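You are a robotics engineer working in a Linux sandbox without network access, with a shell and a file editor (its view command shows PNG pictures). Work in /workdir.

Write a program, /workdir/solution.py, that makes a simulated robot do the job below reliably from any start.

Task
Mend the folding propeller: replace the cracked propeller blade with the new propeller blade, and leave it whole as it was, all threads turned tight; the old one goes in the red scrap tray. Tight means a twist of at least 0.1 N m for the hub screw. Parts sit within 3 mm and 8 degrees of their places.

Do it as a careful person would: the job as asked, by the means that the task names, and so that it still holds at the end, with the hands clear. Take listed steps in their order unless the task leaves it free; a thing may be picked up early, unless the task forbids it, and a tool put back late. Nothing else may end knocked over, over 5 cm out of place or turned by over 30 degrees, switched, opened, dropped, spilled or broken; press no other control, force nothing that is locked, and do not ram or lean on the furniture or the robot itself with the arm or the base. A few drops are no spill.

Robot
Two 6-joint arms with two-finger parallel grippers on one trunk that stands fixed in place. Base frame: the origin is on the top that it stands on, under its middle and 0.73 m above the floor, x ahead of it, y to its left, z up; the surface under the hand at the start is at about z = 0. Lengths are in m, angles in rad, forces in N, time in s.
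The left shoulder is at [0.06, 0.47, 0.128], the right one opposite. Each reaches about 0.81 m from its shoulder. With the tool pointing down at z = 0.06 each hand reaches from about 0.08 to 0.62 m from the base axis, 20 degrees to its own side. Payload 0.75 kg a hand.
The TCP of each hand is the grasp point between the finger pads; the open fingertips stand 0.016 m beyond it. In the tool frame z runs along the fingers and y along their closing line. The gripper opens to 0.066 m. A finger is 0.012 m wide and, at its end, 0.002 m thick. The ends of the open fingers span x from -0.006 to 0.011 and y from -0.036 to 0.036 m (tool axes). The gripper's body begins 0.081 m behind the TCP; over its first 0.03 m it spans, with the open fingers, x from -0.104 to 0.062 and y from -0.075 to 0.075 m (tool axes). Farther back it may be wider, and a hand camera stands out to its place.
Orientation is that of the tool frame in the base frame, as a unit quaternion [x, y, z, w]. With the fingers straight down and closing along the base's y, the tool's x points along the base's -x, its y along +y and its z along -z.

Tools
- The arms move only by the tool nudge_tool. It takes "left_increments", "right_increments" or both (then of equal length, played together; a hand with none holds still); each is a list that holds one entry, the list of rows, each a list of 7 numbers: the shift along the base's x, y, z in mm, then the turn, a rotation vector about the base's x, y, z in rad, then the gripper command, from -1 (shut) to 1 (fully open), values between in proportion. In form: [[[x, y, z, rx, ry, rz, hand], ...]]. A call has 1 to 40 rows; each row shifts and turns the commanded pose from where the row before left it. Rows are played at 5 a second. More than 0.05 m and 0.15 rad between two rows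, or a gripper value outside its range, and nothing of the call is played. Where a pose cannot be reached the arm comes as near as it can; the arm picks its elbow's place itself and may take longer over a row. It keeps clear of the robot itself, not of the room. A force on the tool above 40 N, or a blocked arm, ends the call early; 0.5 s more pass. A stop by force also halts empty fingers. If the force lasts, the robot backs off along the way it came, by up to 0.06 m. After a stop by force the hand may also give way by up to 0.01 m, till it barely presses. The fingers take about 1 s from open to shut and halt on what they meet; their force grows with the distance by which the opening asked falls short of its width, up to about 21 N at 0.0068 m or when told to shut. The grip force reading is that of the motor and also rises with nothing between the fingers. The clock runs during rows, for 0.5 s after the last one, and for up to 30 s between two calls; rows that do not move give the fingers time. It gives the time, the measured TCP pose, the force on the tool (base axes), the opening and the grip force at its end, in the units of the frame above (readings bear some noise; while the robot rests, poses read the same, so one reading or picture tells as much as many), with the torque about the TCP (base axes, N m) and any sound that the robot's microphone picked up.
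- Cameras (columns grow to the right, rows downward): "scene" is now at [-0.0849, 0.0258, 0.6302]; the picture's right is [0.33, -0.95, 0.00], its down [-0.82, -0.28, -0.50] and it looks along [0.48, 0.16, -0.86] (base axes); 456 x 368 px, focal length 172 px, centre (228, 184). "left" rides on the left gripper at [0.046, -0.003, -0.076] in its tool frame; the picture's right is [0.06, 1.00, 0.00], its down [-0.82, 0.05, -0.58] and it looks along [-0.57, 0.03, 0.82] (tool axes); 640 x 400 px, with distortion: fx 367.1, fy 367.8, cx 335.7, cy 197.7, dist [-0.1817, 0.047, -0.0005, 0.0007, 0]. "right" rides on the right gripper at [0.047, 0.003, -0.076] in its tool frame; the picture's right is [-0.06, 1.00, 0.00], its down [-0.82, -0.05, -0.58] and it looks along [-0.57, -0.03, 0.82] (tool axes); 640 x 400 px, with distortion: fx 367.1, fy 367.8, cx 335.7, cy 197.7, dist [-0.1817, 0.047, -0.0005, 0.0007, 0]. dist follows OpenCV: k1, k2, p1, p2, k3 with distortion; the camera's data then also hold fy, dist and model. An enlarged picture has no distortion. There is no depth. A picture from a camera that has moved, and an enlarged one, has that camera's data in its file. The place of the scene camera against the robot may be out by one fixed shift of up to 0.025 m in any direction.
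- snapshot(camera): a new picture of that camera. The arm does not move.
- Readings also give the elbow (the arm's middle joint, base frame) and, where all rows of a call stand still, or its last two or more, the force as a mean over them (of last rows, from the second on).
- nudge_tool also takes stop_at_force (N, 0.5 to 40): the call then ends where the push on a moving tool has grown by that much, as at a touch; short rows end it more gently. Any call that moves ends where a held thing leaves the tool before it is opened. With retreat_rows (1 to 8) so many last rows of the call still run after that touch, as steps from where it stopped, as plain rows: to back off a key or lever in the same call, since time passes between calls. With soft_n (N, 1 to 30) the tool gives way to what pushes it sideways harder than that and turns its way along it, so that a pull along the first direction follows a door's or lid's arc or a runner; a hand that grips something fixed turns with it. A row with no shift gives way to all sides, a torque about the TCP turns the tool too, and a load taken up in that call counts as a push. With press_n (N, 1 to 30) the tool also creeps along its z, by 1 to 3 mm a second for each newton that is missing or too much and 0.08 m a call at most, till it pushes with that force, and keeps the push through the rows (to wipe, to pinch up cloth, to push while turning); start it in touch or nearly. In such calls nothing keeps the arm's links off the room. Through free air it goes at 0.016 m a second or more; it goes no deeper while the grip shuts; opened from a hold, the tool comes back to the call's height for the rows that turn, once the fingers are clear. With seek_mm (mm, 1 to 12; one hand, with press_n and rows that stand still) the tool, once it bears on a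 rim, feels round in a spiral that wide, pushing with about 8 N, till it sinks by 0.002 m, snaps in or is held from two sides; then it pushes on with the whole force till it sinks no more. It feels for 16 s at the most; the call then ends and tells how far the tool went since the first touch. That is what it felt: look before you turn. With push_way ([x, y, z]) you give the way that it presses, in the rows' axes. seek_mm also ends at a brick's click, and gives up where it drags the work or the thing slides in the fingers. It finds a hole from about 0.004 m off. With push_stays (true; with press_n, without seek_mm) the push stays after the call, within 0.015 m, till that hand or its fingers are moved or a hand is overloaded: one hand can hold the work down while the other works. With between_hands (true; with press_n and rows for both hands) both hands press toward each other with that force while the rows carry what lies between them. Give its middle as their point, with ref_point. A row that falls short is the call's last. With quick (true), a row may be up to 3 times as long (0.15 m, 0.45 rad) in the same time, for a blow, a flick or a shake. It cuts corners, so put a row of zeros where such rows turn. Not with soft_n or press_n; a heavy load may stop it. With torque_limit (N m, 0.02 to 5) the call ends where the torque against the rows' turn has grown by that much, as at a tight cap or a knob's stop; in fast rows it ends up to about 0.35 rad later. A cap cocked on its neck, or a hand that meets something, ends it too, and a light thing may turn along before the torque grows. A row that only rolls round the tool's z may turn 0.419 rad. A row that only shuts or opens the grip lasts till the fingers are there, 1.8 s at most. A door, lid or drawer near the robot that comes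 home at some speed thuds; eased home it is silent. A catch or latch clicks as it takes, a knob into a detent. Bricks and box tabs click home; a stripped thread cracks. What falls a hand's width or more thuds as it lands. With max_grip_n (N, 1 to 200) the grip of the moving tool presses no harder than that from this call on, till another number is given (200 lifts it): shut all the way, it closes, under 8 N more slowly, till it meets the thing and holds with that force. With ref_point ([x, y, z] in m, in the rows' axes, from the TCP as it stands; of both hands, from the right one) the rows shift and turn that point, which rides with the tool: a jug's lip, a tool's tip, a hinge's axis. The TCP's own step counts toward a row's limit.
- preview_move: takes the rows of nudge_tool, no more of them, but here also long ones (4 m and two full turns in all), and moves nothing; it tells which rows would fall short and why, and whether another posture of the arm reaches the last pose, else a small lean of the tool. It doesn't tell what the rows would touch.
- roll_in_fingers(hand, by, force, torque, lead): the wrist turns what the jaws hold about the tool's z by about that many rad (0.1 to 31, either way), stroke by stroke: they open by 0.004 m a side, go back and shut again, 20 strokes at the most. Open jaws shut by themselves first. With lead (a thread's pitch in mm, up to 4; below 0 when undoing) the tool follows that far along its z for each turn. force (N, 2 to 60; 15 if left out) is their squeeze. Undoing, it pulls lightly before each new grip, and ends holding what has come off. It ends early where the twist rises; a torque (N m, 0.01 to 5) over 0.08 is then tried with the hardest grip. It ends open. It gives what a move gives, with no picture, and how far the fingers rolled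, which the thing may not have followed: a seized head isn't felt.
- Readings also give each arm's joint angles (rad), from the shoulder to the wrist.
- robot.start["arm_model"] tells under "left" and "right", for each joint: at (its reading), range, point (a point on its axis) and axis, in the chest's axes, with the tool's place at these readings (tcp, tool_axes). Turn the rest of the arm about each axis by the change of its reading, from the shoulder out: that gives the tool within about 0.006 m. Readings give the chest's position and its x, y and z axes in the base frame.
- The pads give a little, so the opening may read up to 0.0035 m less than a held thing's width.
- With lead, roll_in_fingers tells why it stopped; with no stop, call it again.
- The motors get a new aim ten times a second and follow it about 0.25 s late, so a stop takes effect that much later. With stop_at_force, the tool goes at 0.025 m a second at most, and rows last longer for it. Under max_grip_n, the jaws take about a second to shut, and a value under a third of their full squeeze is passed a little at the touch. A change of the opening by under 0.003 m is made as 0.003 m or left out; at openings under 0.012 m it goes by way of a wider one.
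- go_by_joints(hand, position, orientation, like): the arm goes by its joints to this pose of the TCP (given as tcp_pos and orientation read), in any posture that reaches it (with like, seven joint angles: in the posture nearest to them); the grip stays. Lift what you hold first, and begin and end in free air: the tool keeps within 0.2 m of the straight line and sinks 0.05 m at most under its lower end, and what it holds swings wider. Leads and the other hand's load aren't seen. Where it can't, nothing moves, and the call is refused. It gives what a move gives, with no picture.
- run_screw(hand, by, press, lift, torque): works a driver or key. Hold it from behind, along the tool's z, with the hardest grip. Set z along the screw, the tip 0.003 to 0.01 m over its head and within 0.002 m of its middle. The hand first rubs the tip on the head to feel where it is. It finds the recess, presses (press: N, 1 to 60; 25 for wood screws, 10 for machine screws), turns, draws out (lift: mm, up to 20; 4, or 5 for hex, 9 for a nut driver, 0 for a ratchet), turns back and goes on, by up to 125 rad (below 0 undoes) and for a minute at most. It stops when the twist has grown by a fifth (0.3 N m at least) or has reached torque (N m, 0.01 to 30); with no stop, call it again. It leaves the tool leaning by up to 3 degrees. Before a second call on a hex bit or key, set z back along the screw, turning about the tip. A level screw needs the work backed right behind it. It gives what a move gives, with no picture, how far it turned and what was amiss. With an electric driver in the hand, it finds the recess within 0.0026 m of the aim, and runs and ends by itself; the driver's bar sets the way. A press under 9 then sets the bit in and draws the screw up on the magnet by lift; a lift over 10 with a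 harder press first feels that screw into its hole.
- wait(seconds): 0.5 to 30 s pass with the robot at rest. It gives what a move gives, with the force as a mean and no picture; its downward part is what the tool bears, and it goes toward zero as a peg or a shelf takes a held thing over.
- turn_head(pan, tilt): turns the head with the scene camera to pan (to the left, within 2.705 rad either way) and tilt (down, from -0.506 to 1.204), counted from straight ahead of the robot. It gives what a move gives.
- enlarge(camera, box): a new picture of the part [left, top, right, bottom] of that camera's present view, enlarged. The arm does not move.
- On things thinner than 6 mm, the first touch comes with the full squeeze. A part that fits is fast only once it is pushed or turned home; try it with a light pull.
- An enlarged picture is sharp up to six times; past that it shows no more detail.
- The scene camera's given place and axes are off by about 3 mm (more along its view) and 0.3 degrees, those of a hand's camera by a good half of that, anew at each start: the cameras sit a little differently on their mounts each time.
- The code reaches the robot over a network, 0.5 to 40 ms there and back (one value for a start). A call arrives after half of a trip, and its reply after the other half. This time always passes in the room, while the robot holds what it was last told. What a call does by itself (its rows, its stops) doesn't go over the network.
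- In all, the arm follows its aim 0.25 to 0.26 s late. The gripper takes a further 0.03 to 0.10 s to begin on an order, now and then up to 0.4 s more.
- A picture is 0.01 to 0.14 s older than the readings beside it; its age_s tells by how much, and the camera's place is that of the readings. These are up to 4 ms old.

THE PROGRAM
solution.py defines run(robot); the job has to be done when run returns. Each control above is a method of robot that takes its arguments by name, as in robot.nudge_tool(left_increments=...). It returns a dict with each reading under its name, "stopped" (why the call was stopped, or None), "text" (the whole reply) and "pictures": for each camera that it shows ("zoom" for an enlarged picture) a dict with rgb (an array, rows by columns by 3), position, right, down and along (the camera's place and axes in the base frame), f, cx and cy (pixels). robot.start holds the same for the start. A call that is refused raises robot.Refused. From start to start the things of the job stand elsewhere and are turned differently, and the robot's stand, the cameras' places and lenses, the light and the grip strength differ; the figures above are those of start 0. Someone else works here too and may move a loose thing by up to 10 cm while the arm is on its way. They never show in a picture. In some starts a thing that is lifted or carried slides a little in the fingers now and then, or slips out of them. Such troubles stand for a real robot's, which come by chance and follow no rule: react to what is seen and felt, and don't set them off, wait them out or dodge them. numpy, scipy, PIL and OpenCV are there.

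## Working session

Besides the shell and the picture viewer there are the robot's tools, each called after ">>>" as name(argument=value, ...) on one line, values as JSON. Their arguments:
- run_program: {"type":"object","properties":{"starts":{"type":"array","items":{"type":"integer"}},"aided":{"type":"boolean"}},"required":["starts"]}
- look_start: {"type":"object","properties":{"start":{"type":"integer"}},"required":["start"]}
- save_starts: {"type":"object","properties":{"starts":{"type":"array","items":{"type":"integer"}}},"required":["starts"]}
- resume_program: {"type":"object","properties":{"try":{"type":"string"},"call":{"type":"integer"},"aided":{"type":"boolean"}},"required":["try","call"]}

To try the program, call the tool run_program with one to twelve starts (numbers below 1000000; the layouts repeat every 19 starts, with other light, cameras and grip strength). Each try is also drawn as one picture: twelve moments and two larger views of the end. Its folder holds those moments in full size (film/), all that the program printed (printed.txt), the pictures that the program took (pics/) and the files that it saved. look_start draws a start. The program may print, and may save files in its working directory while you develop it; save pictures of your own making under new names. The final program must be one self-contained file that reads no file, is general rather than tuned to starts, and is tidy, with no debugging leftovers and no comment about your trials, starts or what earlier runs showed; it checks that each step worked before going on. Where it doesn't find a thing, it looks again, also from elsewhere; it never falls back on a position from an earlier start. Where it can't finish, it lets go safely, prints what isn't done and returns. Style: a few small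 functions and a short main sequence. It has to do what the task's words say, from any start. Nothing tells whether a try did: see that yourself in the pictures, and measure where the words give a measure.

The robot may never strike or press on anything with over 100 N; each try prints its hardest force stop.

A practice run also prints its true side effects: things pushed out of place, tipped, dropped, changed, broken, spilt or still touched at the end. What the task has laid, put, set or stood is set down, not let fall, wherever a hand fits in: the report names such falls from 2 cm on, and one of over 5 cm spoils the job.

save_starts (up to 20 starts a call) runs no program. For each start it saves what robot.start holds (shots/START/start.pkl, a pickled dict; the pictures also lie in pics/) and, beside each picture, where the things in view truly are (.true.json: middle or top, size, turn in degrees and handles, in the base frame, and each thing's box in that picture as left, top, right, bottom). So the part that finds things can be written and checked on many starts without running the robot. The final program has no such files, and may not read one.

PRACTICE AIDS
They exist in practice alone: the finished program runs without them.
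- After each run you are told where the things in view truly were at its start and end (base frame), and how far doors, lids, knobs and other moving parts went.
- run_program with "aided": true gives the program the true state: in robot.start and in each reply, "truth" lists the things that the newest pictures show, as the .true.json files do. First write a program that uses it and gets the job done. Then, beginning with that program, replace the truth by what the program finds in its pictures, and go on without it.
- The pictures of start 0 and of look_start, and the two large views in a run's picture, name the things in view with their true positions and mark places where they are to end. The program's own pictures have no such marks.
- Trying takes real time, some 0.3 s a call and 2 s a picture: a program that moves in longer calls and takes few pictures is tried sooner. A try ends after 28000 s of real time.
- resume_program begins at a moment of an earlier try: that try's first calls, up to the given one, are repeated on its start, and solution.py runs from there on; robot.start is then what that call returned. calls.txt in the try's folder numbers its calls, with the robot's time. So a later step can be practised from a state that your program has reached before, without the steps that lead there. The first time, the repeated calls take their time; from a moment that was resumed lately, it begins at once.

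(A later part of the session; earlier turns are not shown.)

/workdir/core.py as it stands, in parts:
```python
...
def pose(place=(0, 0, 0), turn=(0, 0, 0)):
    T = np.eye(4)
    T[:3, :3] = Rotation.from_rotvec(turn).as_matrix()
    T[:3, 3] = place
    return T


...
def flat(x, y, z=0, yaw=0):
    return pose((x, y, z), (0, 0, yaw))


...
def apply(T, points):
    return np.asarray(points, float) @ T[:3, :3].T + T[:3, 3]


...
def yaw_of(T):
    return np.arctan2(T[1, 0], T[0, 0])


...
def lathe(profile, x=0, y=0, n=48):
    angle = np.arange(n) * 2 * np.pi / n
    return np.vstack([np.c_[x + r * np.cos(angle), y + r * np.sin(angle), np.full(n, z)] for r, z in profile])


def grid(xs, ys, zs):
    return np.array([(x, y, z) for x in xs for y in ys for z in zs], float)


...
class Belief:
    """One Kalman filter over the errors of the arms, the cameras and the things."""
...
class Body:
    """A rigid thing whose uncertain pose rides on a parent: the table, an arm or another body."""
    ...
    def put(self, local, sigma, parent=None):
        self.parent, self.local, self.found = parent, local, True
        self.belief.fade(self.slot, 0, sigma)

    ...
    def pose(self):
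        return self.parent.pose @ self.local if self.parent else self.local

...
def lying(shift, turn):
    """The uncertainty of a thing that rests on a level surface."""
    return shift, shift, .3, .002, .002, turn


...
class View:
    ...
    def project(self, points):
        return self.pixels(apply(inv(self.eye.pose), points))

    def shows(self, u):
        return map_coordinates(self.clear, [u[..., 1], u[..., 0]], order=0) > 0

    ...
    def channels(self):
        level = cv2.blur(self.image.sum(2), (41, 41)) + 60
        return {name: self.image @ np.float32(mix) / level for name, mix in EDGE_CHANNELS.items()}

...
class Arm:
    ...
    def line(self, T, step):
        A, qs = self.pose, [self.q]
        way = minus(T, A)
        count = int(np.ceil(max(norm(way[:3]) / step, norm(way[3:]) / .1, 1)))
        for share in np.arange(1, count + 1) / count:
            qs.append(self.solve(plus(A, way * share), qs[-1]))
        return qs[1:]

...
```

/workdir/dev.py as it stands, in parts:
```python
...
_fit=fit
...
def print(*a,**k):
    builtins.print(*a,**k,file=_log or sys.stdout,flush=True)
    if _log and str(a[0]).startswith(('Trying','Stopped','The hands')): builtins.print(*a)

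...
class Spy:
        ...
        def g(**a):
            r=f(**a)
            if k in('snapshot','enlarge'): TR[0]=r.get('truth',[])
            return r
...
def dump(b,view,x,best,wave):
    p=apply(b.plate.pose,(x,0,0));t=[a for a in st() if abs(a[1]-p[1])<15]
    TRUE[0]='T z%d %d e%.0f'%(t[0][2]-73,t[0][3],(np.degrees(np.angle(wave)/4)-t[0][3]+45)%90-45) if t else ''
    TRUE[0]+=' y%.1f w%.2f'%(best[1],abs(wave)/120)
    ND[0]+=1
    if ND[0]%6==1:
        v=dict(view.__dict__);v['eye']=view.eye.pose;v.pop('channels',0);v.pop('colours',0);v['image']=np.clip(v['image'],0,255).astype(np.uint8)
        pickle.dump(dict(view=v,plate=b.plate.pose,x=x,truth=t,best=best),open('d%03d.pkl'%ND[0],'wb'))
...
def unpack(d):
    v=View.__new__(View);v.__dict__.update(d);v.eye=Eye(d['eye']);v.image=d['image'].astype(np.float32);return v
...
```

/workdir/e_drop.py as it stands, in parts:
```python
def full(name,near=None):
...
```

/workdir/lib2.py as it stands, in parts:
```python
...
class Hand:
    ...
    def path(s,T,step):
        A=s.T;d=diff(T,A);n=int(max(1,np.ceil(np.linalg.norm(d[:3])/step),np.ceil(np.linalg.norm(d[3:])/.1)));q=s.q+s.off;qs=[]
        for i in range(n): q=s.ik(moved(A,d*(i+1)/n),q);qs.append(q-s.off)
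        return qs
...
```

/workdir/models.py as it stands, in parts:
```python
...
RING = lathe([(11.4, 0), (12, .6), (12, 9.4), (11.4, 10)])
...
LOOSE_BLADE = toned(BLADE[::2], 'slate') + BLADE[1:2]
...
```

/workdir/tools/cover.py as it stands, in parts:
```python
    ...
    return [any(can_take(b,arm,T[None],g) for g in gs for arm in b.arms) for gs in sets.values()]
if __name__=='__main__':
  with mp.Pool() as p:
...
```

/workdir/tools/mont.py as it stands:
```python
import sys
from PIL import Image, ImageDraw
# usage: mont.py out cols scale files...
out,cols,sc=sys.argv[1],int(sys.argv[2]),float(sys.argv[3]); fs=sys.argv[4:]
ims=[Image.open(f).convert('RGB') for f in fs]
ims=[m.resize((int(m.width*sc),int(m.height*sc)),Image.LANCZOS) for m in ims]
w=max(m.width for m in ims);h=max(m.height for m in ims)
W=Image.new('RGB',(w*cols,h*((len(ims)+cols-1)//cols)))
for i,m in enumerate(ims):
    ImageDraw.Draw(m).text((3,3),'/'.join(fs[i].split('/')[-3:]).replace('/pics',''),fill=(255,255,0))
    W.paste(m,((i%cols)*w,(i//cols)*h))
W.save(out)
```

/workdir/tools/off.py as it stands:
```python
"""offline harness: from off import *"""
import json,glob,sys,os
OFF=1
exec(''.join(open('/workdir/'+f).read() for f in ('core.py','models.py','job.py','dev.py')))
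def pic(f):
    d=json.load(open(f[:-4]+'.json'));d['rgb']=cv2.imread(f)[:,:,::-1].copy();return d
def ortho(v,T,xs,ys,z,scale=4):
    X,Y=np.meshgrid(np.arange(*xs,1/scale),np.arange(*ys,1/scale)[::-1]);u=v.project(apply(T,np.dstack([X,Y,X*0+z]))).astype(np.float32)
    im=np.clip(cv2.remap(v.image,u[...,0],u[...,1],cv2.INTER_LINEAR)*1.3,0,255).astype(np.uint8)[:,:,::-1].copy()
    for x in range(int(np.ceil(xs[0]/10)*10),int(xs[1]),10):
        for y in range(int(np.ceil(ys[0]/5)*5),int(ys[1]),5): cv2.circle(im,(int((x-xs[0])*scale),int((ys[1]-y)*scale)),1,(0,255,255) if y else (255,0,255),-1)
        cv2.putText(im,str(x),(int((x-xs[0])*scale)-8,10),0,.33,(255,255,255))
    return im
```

```bash
cd /workdir && for s in 76 58 60 61 62 63 78 84 85 91; do echo "== $s"; grep -E '^(DROP|FOUND|Trying|FAILED|DONE|leaning|  !!.*force)' runs/100_start$s/log.txt | grep -v -E 'cap|plate' | sed -e 's/propeller blade//; s/cracked/old/; s/Trying again: the//; s/blade//' | tr -s ' ' | cut -c1-110 | awk '/^DROP/{printf "\n%s", $0; next} {printf " | %s", $0}' | cut -c1-420; echo; done | head -90
```

```text
== 76

DROP old u0.03 [ -1. -19. 90.] [(302, -97, 72, -89, 14, 59, 86)]  | FOUND [294. -99. 78.] yaw -91 slope 2 t602
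DROP old u0.86 [-38. -3. 130.] [(291, -88, 72, -83, 3, 62, 82)]  | leaning old 7 0.68 [286. -98. 67.] yaw -85 slope 0 | FOUND [286. -98. 67.] yaw -85 slope 0 t666 |  fingers missed the old  | leaning old 7 0.67 [290. -95. 67.] yaw -88 slope 0 |  fingers missed the old  | leaning old 7 0.69 [290. -97. 67.] yaw -85 slope 0 |  old is not where it was | FAILED it went wrong too often [(297, -86, 67, -86, 0, 62, 72)]
DROP u0.41 [ -0. -18. 92.] [(307, -96, 72, -90, 18, 58, 86)]  | FOUND [301. -99. 72.] yaw -91 slope -1 t894
DROP u0.25 [ -1. -18. 125.] [(306, -98, 73, -89, 3, 63, 83)]  | FOUND [ 300. -101. 70.] yaw -90 slope -3 t934
DROP u0.93 [-30. -5. 132.] [(371, -63, 7, 19, 171, -10, 23)]  | leaning new 8 0.59 [362. -63. 17.] yaw 15 slope -8 | FOUND [362. -63. 17.] yaw 15 slope -8 t1008 |  !! right t1017.2 stopped in row 4 (right hand): the force on the tool passed its limit at 45 N (the readings  |  new is not where it was | leaning new 6 0.53 [367. -65. 11.] yaw 21 slope -4 |  !! right t1054.6 stopped in row 4 (right hand): the force on th

== 58

DROP old u0.52 [-86. 37. 141.] [(305, -111, 5, -90, 0, 0, 10)]  | FOUND [ 296. -114. 8.] yaw -91 slope -0 t589
DROP old u0.97 [-75. 32. 139.] [(249, 47, 11, 121, 4, -1, 22)]  | leaning old 9 0.68 [ 351. -206. 52.] yaw -65 slope -32 | FOUND [ 351. -206. 52.] yaw -65 slope -32 t725 |  old is not where it was | leaning old 7 0.89 [235. 39. 26.] yaw 127 slope 12 |  old is not where it was | leaning old 9 0.74 [269. -9. 5.] yaw -63 slope 0 |  old is not where it was | FAILED it went wrong too often [(261, 20, 10, 120, 3, 0, 20)]
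DROP u0.08 [ -0. -19. 122.] [(371, -140, 39, -114, 157, 0, 79)]  | leaning new 7 0.65 [263. 22. 5.] yaw 112 slope 0 | FOUND [263. 22. 5.] yaw 112 slope 0 t984
DROP u0.82 [-41. 12. 139.] [(377, -139, 35, -110, 159, -1, 72)]  | leaning new 7 0.33 [ 366. -138. 49.] yaw -108 slope 28 | FOUND [ 366. -138. 49.] yaw -108 slope 28 t1104
DROP u0.87 [-51. 17. 139.] [(379, 4, 65, 32, 158, 35, 96)]  | leaning new 7 0.59 [408. 20. 57.] yaw 15 slope -36 | FOUND [408. 20. 57.] yaw 15 slope -36 t1275 |  new is not where it was | leaning new 2 0.76 [411. 21. 57.] yaw 15 slope -36 |  new is not where it was | leaning new 3 0.71 [404. 22. 62.] yaw 15 slope -40 |  new is not where it was | FAILED it went wrong too often [(379, 4, 65, 32, 158, 35, 96)] | FOUND [

== 60

DROP old u0.80 [-19. 49. 140.] [(153, -120, 8, -96, 25, -5, 22)]  | FOUND [ 151. -110. 13.] yaw 79 slope 1 t613 |  old is not where it was
DROP old u0.36 [ -1. -18. 110.] [(254, -150, 72, -87, 5, 60, 84)]  | FOUND [ 253. -148. 78.] yaw -89 slope 2 t669
DROP old u0.90 [ -1. -14. 139.] [(268, -118, 10, -31, 168, 1, 19)]  | leaning old 7 0.83 [ 246. -104. 5.] yaw 149 slope 0 | FOUND [ 246. -104. 5.] yaw 149 slope 0 t742 |  old is not where it was |  old is not where it was |  old is not where it was | FAILED it went wrong too often [(268, -118, 10, -31, 168, 1, 19)]
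DROP u0.81 [ -4. -9. 142.] [(238, -158, 11, 66, 160, -2, 23)]  | leaning new 7 0.63 [ 235. -154. 13.] yaw 66 slope 4 | FOUND [ 235. -154. 13.] yaw 66 slope 4 t953
DROP u0.11 [ -1. -18. 96.] [(252, -147, 68, -86, 168, 51, 85)]  | FOUND [ 251. -146. 69.] yaw -86 slope -2 t1005
DROP u0.54 [ -7. 22. 137.] [(341, 23, 43, 8, 20, 7, 79)]  | leaning new 8 0.65 [346. 23. 41.] yaw 6 slope -24 | FOUND [346. 23. 41.] yaw 6 slope -24 t1078 |  new is not where it was | leaning new 7 0.61 [346. 25. 35.] yaw 9 slope -20 |  new is not where it was | leaning new 7 0.63 [347. 24. 41.] yaw 6 slope -24 |  new is not where it was | FAILED it went wrong too often [(341, 23, 43, 8, 20, 7, 79)] | FOUND [ 401. -1

== 61

DROP old u0.29 [ -0. -18. 103.] [(356, -246, 67, -89, 0, 62, 72)]  | FOUND [ 355. -251. 67.] yaw -89 slope 0 t561
DROP old u0.16 [ -1. -19. 109.] [(356, -246, 67, -89, 0, 62, 72)]  | FOUND [ 355. -251. 67.] yaw -89 slope -0 t604
DROP old u0.62 [-50. 83. 140.] [(331, -87, 58, -56, 56, -7, 124)]  | leaning old 8 0.72 [ 342. -290. 47.] yaw -91 slope -28 | FOUND [ 342. -290. 47.] yaw -91 slope -28 t680 |  old is not where it was | leaning old 7 0.65 [ 132. -513. 52.] yaw -114 slope -32 |  old is not where it was | leaning old 7 0.59 [ 376. -816. 30.] yaw -71 slope -16 |  old is not where it was | FAILED it went wrong too often [(331, -87, 58, -5
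DROP u0.08 [ -1. -20. 127.] [(336, -215, 9, 179, 166, -3, 21)]  | leaning new 7 0.83 [ 339. -223. 5.] yaw -180 slope 0 | FOUND [ 339. -223. 5.] yaw -180 slope 0 t909
DROP u0.19 [ -1. -18. 105.] [(364, -246, 64, -98, 175, 53, 74)]  | FOUND [ 363. -250. 67.] yaw -97 slope -1 t1003 |  fingers missed the new 
DROP u0.46 [ -9. 6. 132.] [(342, -220, 11, -18, 14, -1, 23)]  | leaning new 7 0.75 [ 346. -224. 5.] yaw -17 slope 0 | FOUND [ 346. -224. 5.] yaw -17 slope 0 t1093
DROP u0.65 [-78. 117. 141.] [(270, -162, 2, -60, 174, -10, 13)]  | FOUND [ 267. -166. 5.] yaw -61 slope 0 t1188 | DONE [(354, -246, 64, -91, 177, 54, 74)] | FOUND [ 354. -154. 81.] yaw -0 slope -4 t1322 | DONE [(425, -446, 18, -87, 0, 0, 35)] | FOUND [ 353. -155. 84.] yaw 91 slope 5 t1399

== 62

DROP old u0.22 [ -0. -19. 125.] [(304, -148, 72, -88, 7, 59, 84)]  | FOUND [ 298. -151. 69.] yaw -88 slope -3 t604
DROP old u0.50 [-17. -0. 142.] [(308, -108, 9, 8, 166, -2, 20)]  | leaning old 6 0.84 [ 302. -110. 13.] yaw 9 slope 4 | FOUND [ 302. -110. 13.] yaw 9 slope 4 t665
DROP old u0.27 [ -1. -20. 112.] [(318, -150, 63, -104, 170, 52, 74)]  | leaning old 7 0.75 [ 311. -155. 67.] yaw -103 slope 0 | FOUND [ 311. -155. 67.] yaw -103 slope 0 t749
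DROP old u0.13 [ -0. -18. 113.] [(313, -146, 64, -96, 177, 54, 74)]  | FOUND [ 311. -150. 59.] yaw -93 slope -5 t796 | DONE [(419, 174, 6, -90, 174, -6, 17)]
DROP u0.72 [-47. 36. 141.] [(397, 53, 24, 58, 13, -1, 50)]  | leaning new 8 0.82 [396. 49. 19.] yaw 55 slope 8 | FOUND [396. 49. 19.] yaw 55 slope 8 t1079
DROP u0.98 [-23. 9. 141.] [(281, -142, 36, -68, 159, -2, 74)]  | leaning new 7 0.84 [ 277. -149. 38.] yaw -68 slope 20 | FOUND [ 277. -149. 38.] yaw -68 slope 20 t1194
DROP u0.96 [-22. 11. 140.] [(399, 35, 16, -44, 58, -2, 34)]  | leaning new 7 0.68 [393. 35. 13.] yaw -45 slope 4 | FOUND [393. 35. 13.] yaw -45 slope 4 t1320 |  new is not where it was | leaning new 5 0.40 [396. 31. 12.] yaw -42 slope 0 |  new is not where it was | leaning new 4 0.38 [ 376. -221. 17.] yaw -14 slope -8 |  new is not where it was | FAILED it went wrong too often [(399, 35, 16, -44, 58, -2, 34)] | FOUND

== 63

DROP old u0.11 [ -2. -20. 106.] [(306, -146, 67, -89, 0, 62, 72)]  | FOUND [ 301. -145. 67.] yaw -89 slope -0 t601
DROP old u0.61 [-39. 26. 140.] [(155, 66, 9, 117, 169, -1, 19)]  | leaning old 9 0.59 [147. 65. 13.] yaw 118 slope 4 | FOUND [147. 65. 13.] yaw 118 slope 4 t683
DROP old u0.58 [-14. -1. 139.] [(308, -148, 68, -93, 158, 49, 87)]  | FOUND [ 303. -148. 70.] yaw -94 slope -3 t737
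DROP old u0.37 [ -1. -20. 102.] [(304, -146, 70, -88, 146, 52, 88)]  | leaning old 7 0.69 [ 297. -145. 67.] yaw -85 slope 0 | FOUND [ 297. -145. 67.] yaw -85 slope 0 t812 |  fingers missed the old  | leaning old 7 0.73 [ 295. -146. 67.] yaw -88 slope 0 |  old is not where it was | leaning old 7 0.74 [ 293. -151. 67.] yaw -88 slope 0 | DONE [(420, 172, 6, -90, 174, -6, 17)]
DROP u0.37 [ -0. -20. 85.] [(306, -149, 71, -93, 9, 58, 85)]  | FOUND [ 301. -148. 85.] yaw -91 slope 7 t1064
DROP u0.57 [-54. 40. 140.] [(225, -92, 5, -62, 0, 0, 10)]  | FOUND [215. -92. 10.] yaw -62 slope -1 t1104
DROP u0.54 [-10. -4. 142.] [(355, -157, 10, -4, 7, -2, 22)]  | leaning new 7 0.89 [ 346. -160. 11.] yaw -5 slope -4 | FOUND [ 346. -160. 11.] yaw -5 slope -4 t1219 |  new is not where it was
DROP u0.59 [-41. 29. 140.] [(260, 46, 5, 87, 156, -12, 21)]  | FOUND [246. 46. 18.] yaw 88 slope 2 t1371 | DONE [(305, -146, 64, -90, 177, 54, 73)] | FOUND [299. -50. 82.] yaw 0 slope -2 t1509 | DONE [(424, -352, 18, -90, 0, 0, 35)]

== 78

DROP old u0.32 [ -0. -20. 79.] [(355, -148, 72, -89, 4, 60, 83)]  | FOUND [ 356. -147. 73.] yaw -85 slope -1 t596
DROP old u0.42 [ -0. -18. 87.] [(354, -147, 72, -88, 8, 59, 84)]  | FOUND [ 355. -146. 71.] yaw -86 slope -1 t637
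DROP old u0.93 [-42. 10. 135.] [(383, -117, 11, -31, 178, 3, 19)]  | leaning old 7 0.71 [ 361. -106. 5.] yaw 152 slope 0 | FOUND [ 361. -106. 5.] yaw 152 slope 0 t704 |  old is not where it was | leaning old 7 0.70 [ 354. -102. 13.] yaw 152 slope 4 |  old is not where it was | leaning old 7 0.67 [ 357. -104. 13.] yaw 152 slope 4 |  old is not where it was | FAILED it went wrong too often [(383, -117, 11, -31, 178, 3,
DROP u0.58 [ -8. -15. 138.] [(323, -150, 42, -57, 25, 0, 85)]  | leaning new 7 0.82 [ 322. -151. 32.] yaw -57 slope 16 | FOUND [ 322. -151. 32.] yaw -57 slope 16 t948
DROP u0.53 [-43. 11. 139.] [(235, -163, 5, -76, 0, 0, 10)]  | FOUND [ 231. -160. 5.] yaw -76 slope 0 t990
DROP u0.32 [ -3. -18. 93.] [(353, -146, 72, -89, 8, 59, 85)]  | FOUND [ 347. -143. 72.] yaw -92 slope -2 t1038
DROP u0.05 [ 0. -20. 110.] [(355, -146, 67, -90, 0, 62, 72)]  | FOUND [ 353. -142. 66.] yaw -89 slope 0 t1083 | DONE [(354, -146, 67, -90, 0, 62, 72)] | FOUND [420. -86. 10.] yaw 0 slope -3 t1171 | FAILED it went wrong too often [(421, -93, 17, -143, 122, -25, 59)] | FOUND [352. -48. 72.] yaw 90 slope 1 t1273

== 84

DROP old u0.88 [-75. 28. 131.] [(300, 75, 2, 83, 174, -10, 13)]  | leaning old 7 0.86 [294. 75. 5.] yaw 84 slope 0 | FOUND [294. 75. 5.] yaw 84 slope 0 t596 |  right arm was held up on its way: stopped in row 27 (right hand): the held thing left the tool; the commanded | leaning old 7 0.51 [286. -18. 38.] yaw -169 slope 20 |  old is not where it was | leaning old 9 0.53 [287. -15. 38.] yaw -174 slope 20 |  old is not
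DROP u0.58 [-86. 36. 131.] [(295, -104, 5, -76, 0, 0, 10)]  | FOUND [ 288. -103. 10.] yaw -76 slope -1 t812
DROP u0.94 [-34. 7. 140.] [(344, -166, 10, 5, 166, -1, 20)]  | leaning new 6 0.79 [ 341. -165. 13.] yaw 3 slope 4 | FOUND [ 341. -165. 13.] yaw 3 slope 4 t876
DROP u0.33 [ -1. -20. 105.] [(354, -146, 64, -91, 177, 54, 73)]  | FOUND [ 351. -144. 67.] yaw -90 slope -0 t924
DROP u0.10 [ 0. -19. 76.] [(355, -146, 64, -90, 177, 54, 73)]  | FOUND [ 352. -144. 67.] yaw -90 slope -0 t964 | DONE [(355, -145, 64, -90, 177, 54, 73)] | FOUND [412. -90. 6.] yaw -0 slope -3 t1064

== 85

DROP old u0.48 [ -2. 0. 139.] [(286, -120, 11, -17, 13, 0, 21)]  | leaning old 7 0.96 [ 289. -126. 5.] yaw -20 slope 0 | FOUND [ 289. -126. 5.] yaw -20 slope 0 t672
DROP old u0.02 [ -2. -18. 93.] [(254, -148, 72, -88, 6, 60, 84)]  | FOUND [ 252. -149. 71.] yaw -92 slope -2 t761
DROP old u0.01 [ -2. -18. 128.] [(254, -146, 67, -91, 0, 62, 72)]  | FOUND [ 256. -147. 67.] yaw -90 slope 0 t802
DROP old u0.48 [-10. 27. 140.] [(321, 1, 5, -89, 0, 0, 10)]  | leaning old 9 0.70 [319. -1. 5.] yaw -91 slope 0 | FOUND [319. -1. 5.] yaw -91 slope 0 t885 |  scrap tray is not where it was | FAILED the scrap tray was not found [(226, 352, 172, 164, 25, 128, 215)]
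DROP u0.02 [ 0. -18. 118.] [(242, -146, 64, -76, 176, 54, 73)]  | leaning new 7 0.78 [ 242. -152. 67.] yaw -77 slope 0 | FOUND [ 242. -152. 67.] yaw -77 slope 0 t1054
DROP u0.74 [-11. 26. 140.] [(314, 7, 45, -8, 31, -4, 94)]  | leaning new 8 0.74 [317. 2. 57.] yaw -8 slope -36 | FOUND [317. 2. 57.] yaw -8 slope -36 t1133 |  new is not where it was | leaning new 8 0.72 [313. 4. 62.] yaw -2 slope -40 |  new is not where it was | leaning new 8 0.72 [319. 1. 57.] yaw -8 slope -36 |  new is not where it was | FAILED it went wrong too often [(314, 7, 45, -8, 31, -4, 94)] | FOUND [ 345. 

== 91

DROP old u0.92 [-49. 71. 141.] [(214, -170, 5, -111, 0, 0, 10)]  | FOUND [ 213. -168. 5.] yaw -110 slope 0 t566
DROP old u0.02 [ -1. -19. 100.] [(302, -197, 72, -89, 9, 59, 85)]  | FOUND [ 302. -194. 79.] yaw -90 slope 3 t659
DROP old u0.34 [ -1. -19. 76.] [(306, -196, 67, -89, 0, 62, 72)]  | FOUND [ 307. -193. 66.] yaw -89 slope -0 t702
DROP old u0.61 [-51. 74. 141.] [(227, 39, 5, 114, 0, 0, 10)]  | FOUND [225. 41. 7.] yaw 114 slope -0 t745 |  old is not in the tray | leaning old 6 0.62 [434. 126. 19.] yaw -80 slope 8 |  old is not where it was | leaning old 6 0.63 [437. 126. 13.] yaw -77 slope 4 | DONE [(420, 122, 9, -91, 0, 4, 14)]
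DROP u0.36 [ 1. -18. 77.] [(305, -196, 71, -91, 11, 58, 84)]  | FOUND [ 309. -194. 63.] yaw -85 slope -4 t987
```

```bash
cd /workdir && ls runs/101_start106/v07* runs/101_start104/v0[34]* | tr '\n' ' '; python tools/mont.py /tmp/m.png 2 0.8 runs/101_start106/v074* runs/101_start106/v073* runs/101_start104/v038* runs/101_start104/v039*; grep -n -A8 'has left' runs/101_start104/log.txt | head -12 | cut -c1-160
```

```text
runs/101_start104/v030_hub_plate.png runs/101_start104/v031_hub_plate.png runs/101_start104/v032_hub_plate.png runs/101_start104/v033_screw_block.png runs/101_start104/v034_hub_plate.png runs/101_start104/v035_screw_block.png runs/101_start104/v036_locate.png runs/101_start104/v037_scrap_tray.png runs/101_start104/v038_cracked_blade.png runs/101_start104/v039_cracked_blade.png runs/101_start104/v040_cracked_blade.png runs/101_start104/v041_locate.png runs/101_start104/v042_locate.png runs/101_start104/v043_scrap_tray.png runs/101_start104/v044_cracked_blade.png runs/101_start104/v045_cracked_blade.png runs/101_start104/v046_cracked_blade.png runs/101_start104/v047_locate.png runs/101_start104/v048_locate.png runs/101_start104/v049_scrap_tray.png runs/101_start106/v070_locate.png runs/101_start106/v071_locate.png runs/101_start106/v072_locate.png runs/101_start106/v073_hub_plate.png runs/101_start106/v074_hub_plate.png 161:Trying again: the cracked blade has left the fingers
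162-in tray 0.46 [441.  215.9   0.   -0.   -0.  -93.8]
163-locate cracked blade 0.42 [ 449.1 -191.     0.    -0.    -0.  -145.9]
164-leaning cracked blade 7 0.74 [ 263. -150.   67.] yaw -97 slope 0
165-locate scrap tray 0.99 [367.  169.9   0.   -0.   -0.  -95.8]
166-  fit43 scrap tray True 82 142 rel [-2.2 -4.   3.5 -0.1 -3.3 -4.7] at [372.1 172.   -0.1  -0.   -0.  -90.1]
167-in tray 0.46 [440.1 216.    0.   -0.   -0.  -93.8]
168-carry cracked blade left [ -4.    0.   20.  -22.4   0.  178.6] to [372.2 250.    3.9  -0.   -0.  -90.1]
169-  fit44 cracked blade True 41 79 rel [-6.4  0.1  1.5 -2.7 -3.9  2.4] at [ 276.5  -72.6   61.2    4.2   -0.1 -100.5]
```

View /tmp/m.png

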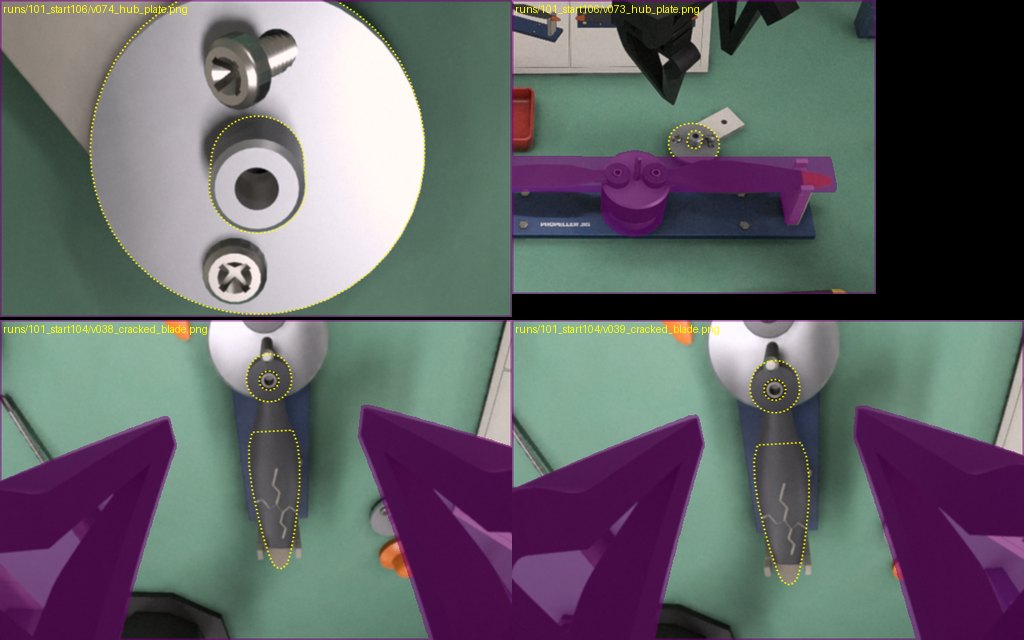

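```bash
mkdir -p /tmp/w && cd /tmp/w && cat > fl0.py <<'E'
import sys;sys.path.insert(0,'/workdir/tools')
from off import *
import pickle
L=[]
for f in sorted(glob.glob('/workdir/runs/100_start*/f[0-9]*.pkl')):
    d=pickle.load(open(f,'rb'))
    if len(d['truth'])!=1: continue
    c,yaw,tilt=d['truth'][0];v=d['view']
    L.append((f,d['held'],d['ok'],tilt,round(v['focal'][0]),round(d['pose'][2,3])))
import collections
print(collections.Counter((h,ok,t>90,fo<400, z<30) for f,h,ok,t,fo,z in L))
pickle.dump(L,open('L.pkl','wb'))
def load(f):
    d=pickle.load(open(f,'rb'));v=d['view'];v['image']=cv2.imdecode(v['image'],-1);v['clear']=cv2.imdecode(v['clear'],-1);d['view']=unpack(v);return d
ims=[]
for flip in (0,1):
    S=[l for l in L if not l[1] and l[2] and (l[3]>90)==flip and l[4]<400 and l[5]<30 and (l[3]<3 or l[3]>170)]
    print(len(S))
    for l in S[:6]:
        d=load(l[0]);im=ortho(d['view'],d['pose'],(-20,180),(-25,25),4,3);cv2.putText(im,'%s %d'%(l[0][-16:],l[3]),(5,140),0,.4,(255,255,255));ims.append(im)
n=len(ims)//2;cv2.imwrite('/tmp/m.png',np.hstack([np.vstack(ims[:n]),np.vstack(ims[-n:])]))
E
python fl0.py
```

```text
Counter({(False, np.True_, False, True, True): 71, (True, np.True_, False, False, False): 63, (True, np.True_, True, False, False): 51, (False, np.True_, False, False, True): 36, (False, np.True_, True, True, True): 32, (False, np.True_, False, True, False): 25, (False, np.False_, True, True, False): 18, (False, np.True_, True, True, False): 18, (False, np.True_, True, False, True): 15, (False, np.False_, False, True, False): 12, (True, np.True_, False, False, True): 10, (False, np.True_, True, False, False): 10, (True, np.True_, False, True, False): 8, (False, np.True_, False, False, False): 8, (True, np.True_, False, True, True): 6, (True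, np.True_, True, True, False): 3, (True, np.True_, True, True, True): 2, (True, np.True_, True, False, True): 2, (False, np.False_, True, False, True): 2, (True, np.False_, False, False, False): 2, (True, np.False_, True, False, False): 1, (False, np.False_, False, True, True): 1})
61
22
```

View /tmp/m.png

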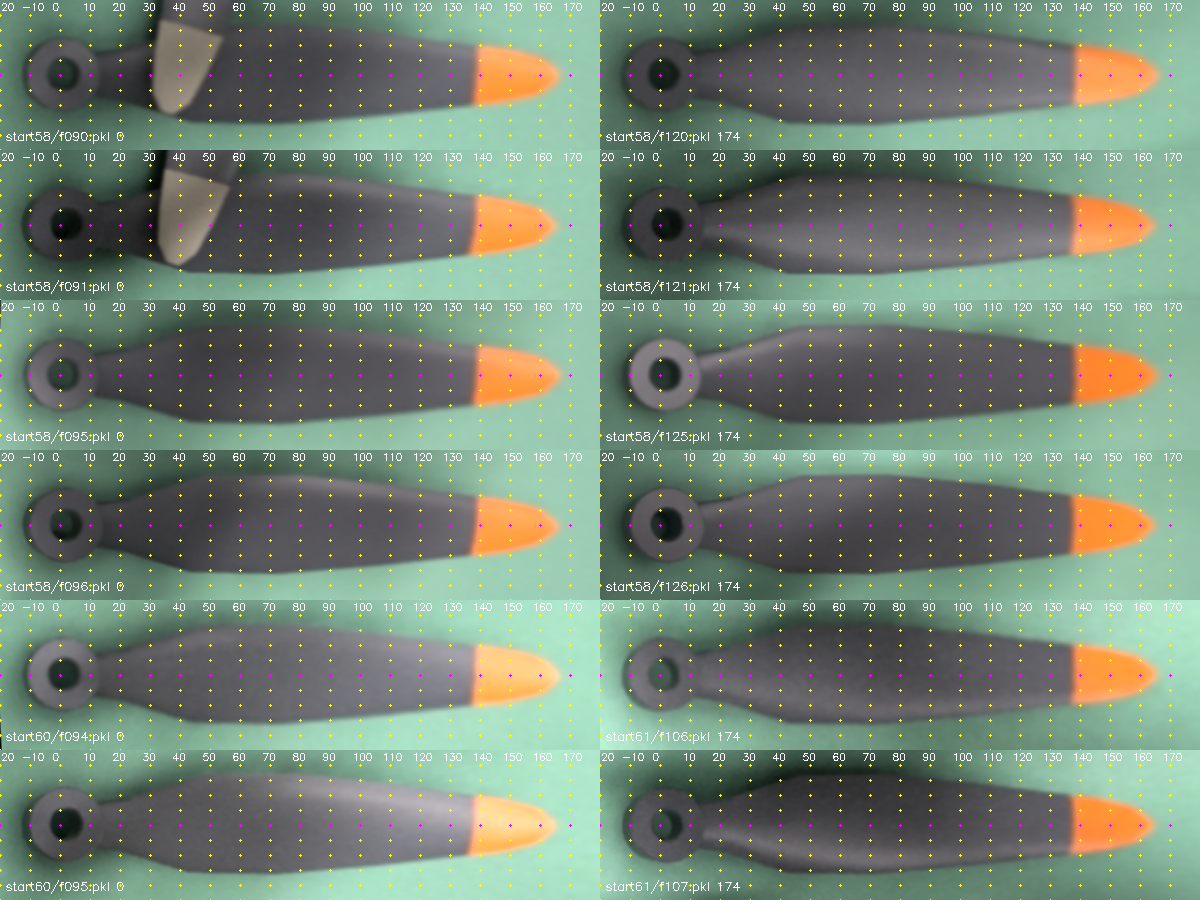

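```bash
cd /tmp/w && cat > fl1.py <<'E'
import sys;sys.path.insert(0,'/workdir/tools')
from off import *
import pickle
L=pickle.load(open('L.pkl','rb'))
def load(f):
    d=pickle.load(open(f,'rb'));v=d['view'];v['image']=cv2.imdecode(v['image'],-1);v['clear']=cv2.imdecode(v['clear'],-1);d['view']=unpack(v);return d
if __name__=='__main__':
  rows=[]
  for flip in (0,1):
    S=[l for l in L if not l[1] and l[2] and (l[3]>90)==flip and l[4]>400 and l[5]<30 and (l[3]<3 or l[3]>170)]
    print(len(S));ims=[]
    for l in (S[::3] if not flip else S)[:8]:
        d=load(l[0]);v=d['view'];u=v.project(apply(d['pose'],(4,0,5))).astype(int);im=np.clip(v.image*1.9,0,255).astype(np.uint8)[:,:,::-1]
        im=cv2.getRectSubPix(im,(280,260),(float(u[0]),float(u[1])));cv2.putText(im,'%s %d'%(l[0][-16:],l[3]),(5,12),0,.4,(255,255,255));ims.append(im)
    ims+=[ims[0]*0]*(8-len(ims));rows+=[np.hstack(ims[:4]),np.hstack(ims[4:])]
  cv2.imwrite('/tmp/m.png',np.vstack(rows))
E
python fl1.py
```

```text
31
9
```

View /tmp/m.png

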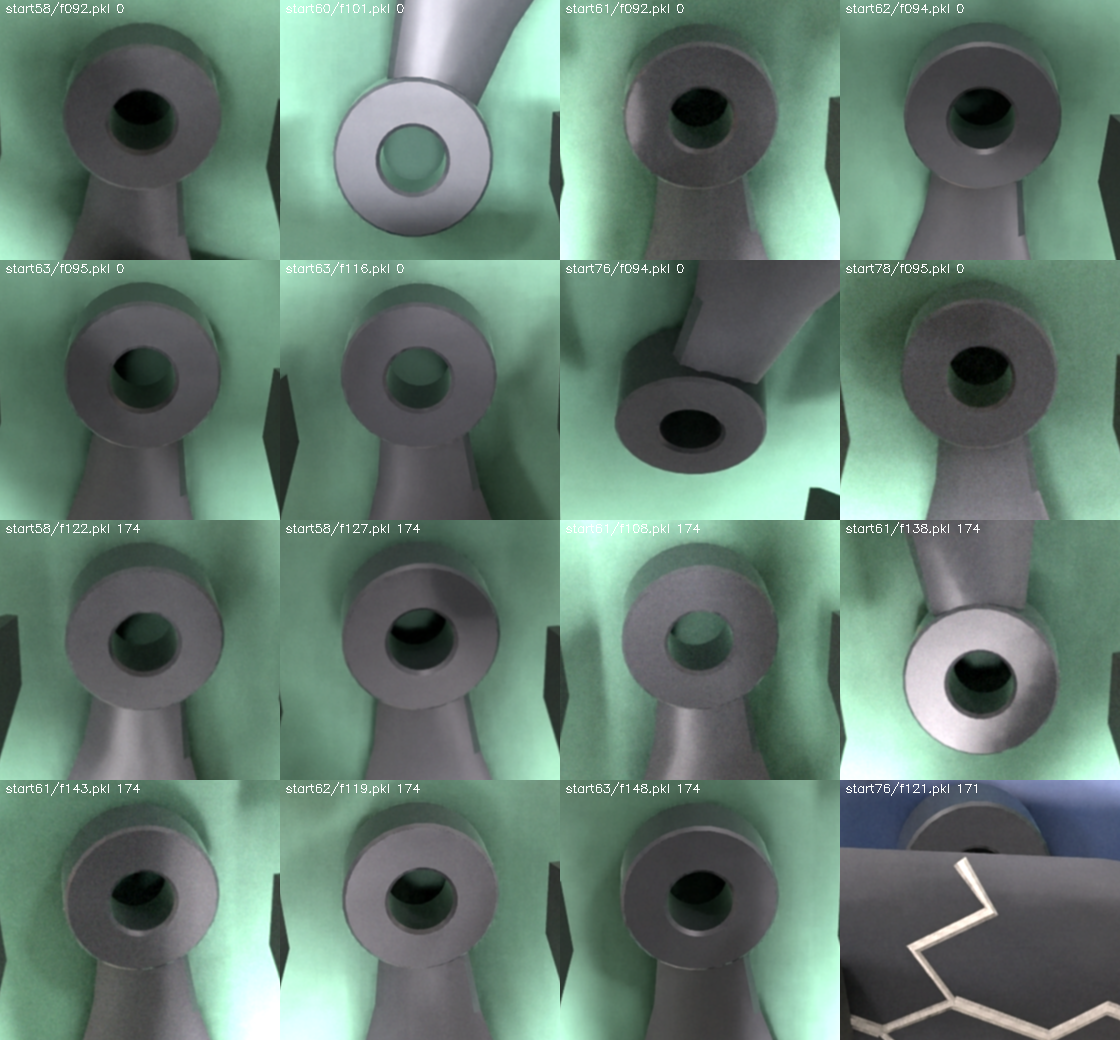

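```bash
cd /tmp/w && cat > fl2.py <<'E'
from fl1 import *
LOUD[0]=0
def tilt(d,outl):
    B=Belief();eye=Body(B);b=Body(B);v=d['view'];eye.put(v.eye.pose,np.zeros(6));v.eye=eye
    P=d['pose'];b.put(flat(*P[:3,3],yaw_of(P))@pose((0,0,5),(ROLL0,0,0))@pose((0,0,-5)),(1,1,1.5,.08,.04,.0))
    ok=_fit(v,b,outl,.3);ok=_fit(v,b,outl,.3) if TW else ok
    return ok,np.degrees(np.arcsin(b.pose[2,1])),np.degrees(np.arcsin(b.pose[2,0]))
top=(lathe([(11.5,10)]),'any');hole=(lathe([(5.2,10)]),'any')
for ROLL0,TW in((0,0),(-.05,0)):
 for name,outl in dict(a=[(RING,'slate'),hole],b=[(RING,'slate'),hole,top],c=[(RING,'any'),hole],d=[(RING,'slate'),top]).items():
  for flip in (0,1):
    S=[l for l in L if not l[1] and l[2] and (l[3]>90)==flip and l[4]>400 and l[5]<30 and (l[3]<3 or l[3]>172)]
    R=np.array([tilt(load(l[0]),outl) for l in S]);print(ROLL0,name,flip,R[:,0].mean().round(2),'roll',np.sort(R[:,1]).round(1)[[0,1,2,len(S)//2,-3,-2,-1]],'pitch %.1f %.1f'%(R[:,2].mean(),R[:,2].std()))
E
python fl2.py
```

```text
Traceback (most recent call last):
  File "/tmp/w/fl2.py", line 13, in <module>
    R=np.array([tilt(load(l[0]),outl) for l in S]);print(ROLL0,name,flip,R[:,0].mean().round(2),'roll',np.sort(R[:,1]).round(1)[[0,1,2,len(S)//2,-3,-2,-1]],'pitch %.1f %.1f'%(R[:,2].mean(),R[:,2].std()))
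                ~~~~^^^^^^^^^^^^^^^^^
  File "/tmp/w/fl2.py", line 6, in tilt
    ok=_fit(v,b,outl,.3);ok=_fit(v,b,outl,.3) if TW else ok
       ^^^^
NameError: name '_fit' is not defined. Did you mean: 'fit'?
```

```bash
cd /tmp/w && sed -i 's/^LOUD\[0\]=0/LOUD[0]=0\nfrom off import _fit/' fl2.py && python fl2.py
```

```text
0 a 0 0.97 roll [-2.6 -2.6 -2.3 -0.3  1.6  2.2  3.3] pitch 0.1 0.7
0 a 1 1.0 roll [-2.5 -1.9 -1.4 -1.2 -1.1 -0.8  0. ] pitch 0.0 0.3
0 b 0 0.97 roll [-1.1 -0.7 -0.6  0.   1.   1.3  2.6] pitch -0.1 0.8
0 b 1 1.0 roll [-3.7 -3.7 -3.2 -2.2 -2.  -1.3 -0.9] pitch -0.3 0.9
0 c 0 0.97 roll [-2.5 -2.5 -2.2 -0.3  1.6  1.8  2. ] pitch 0.0 0.6
0 c 1 1.0 roll [-3.  -3.  -2.8 -1.8 -1.1 -1.  -0.3] pitch 0.1 0.6
0 d 0 0.97 roll [-1.1 -1.1 -0.6  0.   1.3  1.5  2.7] pitch 0.1 0.8
0 d 1 1.0 roll [-3.7 -3.2 -2.5 -2.2 -2.1 -1.5 -1.3] pitch 0.1 0.9
-0.05 a 0 0.97 roll [-3.7 -3.5 -3.2 -1.9 -0.2  0.   0.2] pitch 0.1 0.5
-0.05 a 1 1.0 roll [-3.7 -3.5 -3.4 -3.2 -2.9 -2.4 -1.7] pitch -0.0 0.3
-0.05 b 0 0.97 roll [-3.7 -2.9 -2.8 -1.2 -0.6 -0.2  0.8] pitch 0.1 0.7
-0.05 b 1 1.0 roll [-4.9 -4.6 -4.3 -3.6 -3.1 -2.7 -2.4] pitch -0.3 1.0
-0.05 c 0 0.97 roll [-4.  -3.6 -3.5 -2.2 -0.1  0.4  0.4] pitch 0.1 0.6
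-0.05 c 1 1.0 roll [-6.2 -4.6 -4.1 -3.  -2.7 -2.1 -1.9] pitch -0.1 0.4
-0.05 d 0 0.97 roll [-3.7 -2.9 -2.  -1.2 -0.   0.   1.1] pitch -0.0 0.7
-0.05 d 1 1.0 roll [-5.1 -4.8 -4.2 -3.2 -2.9 -2.9 -2.7] pitch -0.1 1.2
```

```bash
cd /tmp/w && cat > fl3.py <<'E'
from fl1 import *
LOUD[0]=0
from off import _fit
def slope(v,P):
    # heights of both edges by plain back-projection
    c=apply(inv(P),v.eye.pose[:3,3]);out=[]
    for x,half,z in [(58,16.5,3),(66,16.45,3),(76,16.3,3),(90,15.4,2.7),(104,14.2,2.5),(115,13.2,2.2)]:
        ys=np.arange(-24,24.01,.1);u=v.project(apply(P,grid([x],ys,[z])))
        if not v.shows(u).all(): continue
        p=map_coordinates(v.channels['slate'],[u[:,1],u[:,0]],order=1);g=cv2.GaussianBlur(np.gradient(p)[None],(0,0),3)[0]
        a,b=ys[:200][g[:200].argmax()],ys[280:][g[280:].argmin()];out.append(b-a-2*half)
    return (np.median(out) if len(out)>2 else np.nan),c[1]/c[2],c[2]
R=[]
for l in L:
    if not l[1] and l[2] and l[5]<30 and (l[3]<1 or 172<l[3]<176) and l[4]<400:
        d=load(l[0]);P=d['pose'];R.append((l[3]>90,*slope(d['view'],flat(*P[:2,3],0,yaw_of(P)))))
for f in sorted(glob.glob('/workdir/runs/100_start*/m[0-9]*.pkl')):
    d=pickle.load(open(f,'rb'));t=d['truth']
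    if not t or not(t[0][4]==0 and t[0][2]==5 or t[0][4]==174 and t[0][2]==2): continue
    for v in d['views'][1:-1]:
        v=unpack(v);B=Belief();eye=Body(B);b=Body(B);eye.put(v.eye.pose,np.zeros(6));v.eye=eye
        b.put(flat(*t[0][:2],0,np.radians(t[0][3]))@pose((-78,0,0)),lying(8,.03))
        if _fit(v,b,LOOSE_BLADE,.5): R.append((t[0][4]>90,*slope(v,b.pose)))
R=np.array(R);R=R[~np.isnan(R[:,1])]
im=np.full((400,700,3),255,np.uint8)
for fl,w,t,h in R: cv2.circle(im,(int(350+t*350),int(200-w*35)),3,(0,0,255) if fl else (255,0,0),-1 if h<200 else 1)
for k in range(-5,6): cv2.line(im,(0,200+35*k),(700,200+35*k),(200,200,200));cv2.line(im,(350+70*k,0),(350+70*k,400),(200,200,200))
cv2.imwrite('/tmp/m.png',im);print(len(R))
E
python fl3.py
```

```text
76
```

View /tmp/m.png

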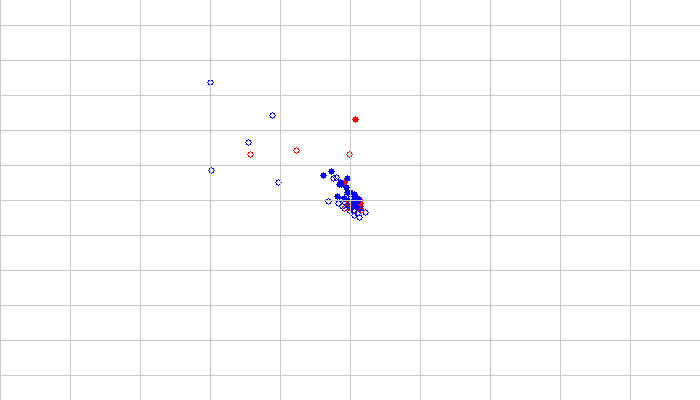

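```bash
cd /workdir && for s in 76 58 60 61 62 63 78 84 85 91; do grep -B2 'blade is not where it was' runs/100_start$s/log.txt | grep -E '^  (fit|agree)' | awk -v s=$s '{if($1=="agree"){printf " A%s\n", substr($0,index($0,"["))} else {printf "%s %s %s %s %s %s/%s", (NR>1?"\n":""), s,$1,$2,$4,$5,$6}}' | grep -v '^$' | tr -s ' ' | tr '\n' ';'; echo; done
```

```text
 76 fit58 cracked True 135/180 A[1. 1. 1. 0.39]; 76 fit83 new False 11/175; 76 fit87 new True 48/142 A[1. 1. 0.33 0.25]; 76 fit91 new False 31/175;
 58 fit54 cracked False 8/129 A[0.87 0.87 0.88 0.84]; 58 fit58 cracked False 5/179 A[0.84 0.98 0.9 0.98]; 58 fit62 cracked False 12/177; 58 fit106 new True 16/91 A[0.7 1. 0.12 0.44]; 58 fit108 new False 4/77; 58 fit110 new False 7/87;
 60 fit43 cracked True 33/117 A[0.34 1. 1. 1. ]; 60 fit63 cracked False 8/39; 60 fit67 cracked True 38/141 A[0.5 1. 0.92 0.83]; A[0.73 1. 1. 1. ]; 60 fit71 cracked False 24/145; 60 fit108 new True 45/53 A[1. 1. 0.75 0.5 ]; 60 fit110 new True 40/53 A[1. 1. 0.75 0.5 ]; 60 fit112 new True 46/54 A[1. 1. 0.75 0.5 ];
 61 fit54 cracked False 12/126; 61 fit56 cracked False 6/94; 61 fit58 cracked True 33/119 A[1. 0.9 0.27 0.08];
 62 fit117 new False 12/124; 62 fit119 new True 13/61 A[0.2 1. 1. 1. ]; 62 fit121 new False 0/73;
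 63 fit76 cracked True 94/141 A[1. 1. 0.43 0.65]; A[1. 1. 1. 1.]; 63 fit126 new False 0/141;
 A[0.94 1. 0.83 0.81]; 78 fit59 cracked False 8/58 A[0.78 1. 0.75 0.88]; 78 fit63 cracked False 14/176 A[0.8 1. 0.74 0.88]; 78 fit67 cracked False 27/175;
 84 fit46 cracked False 0/54; 84 fit49 cracked True 35/78 A[1. 0.4 0.81 1. ];
 85 fit98 new True 20/66 A[1. 1. 1. 0.33]; 85 fit100 new False 3/76; 85 fit102 new True 23/64 A[1. 1. 1. 0.33];
 91 fit77 cracked False 5/119;
```

```bash
cd /workdir && python tools/mont.py /tmp/m.png 3 0.62 runs/100_start76/v083* runs/100_start76/v087* runs/100_start58/v058* runs/100_start58/v106* runs/100_start60/v067* runs/100_start60/v108* runs/100_start62/v117* runs/100_start63/v126* runs/100_start78/v063* runs/100_start84/v046* runs/100_start85/v098* runs/100_start85/v100*
```

```text
(no output)
```

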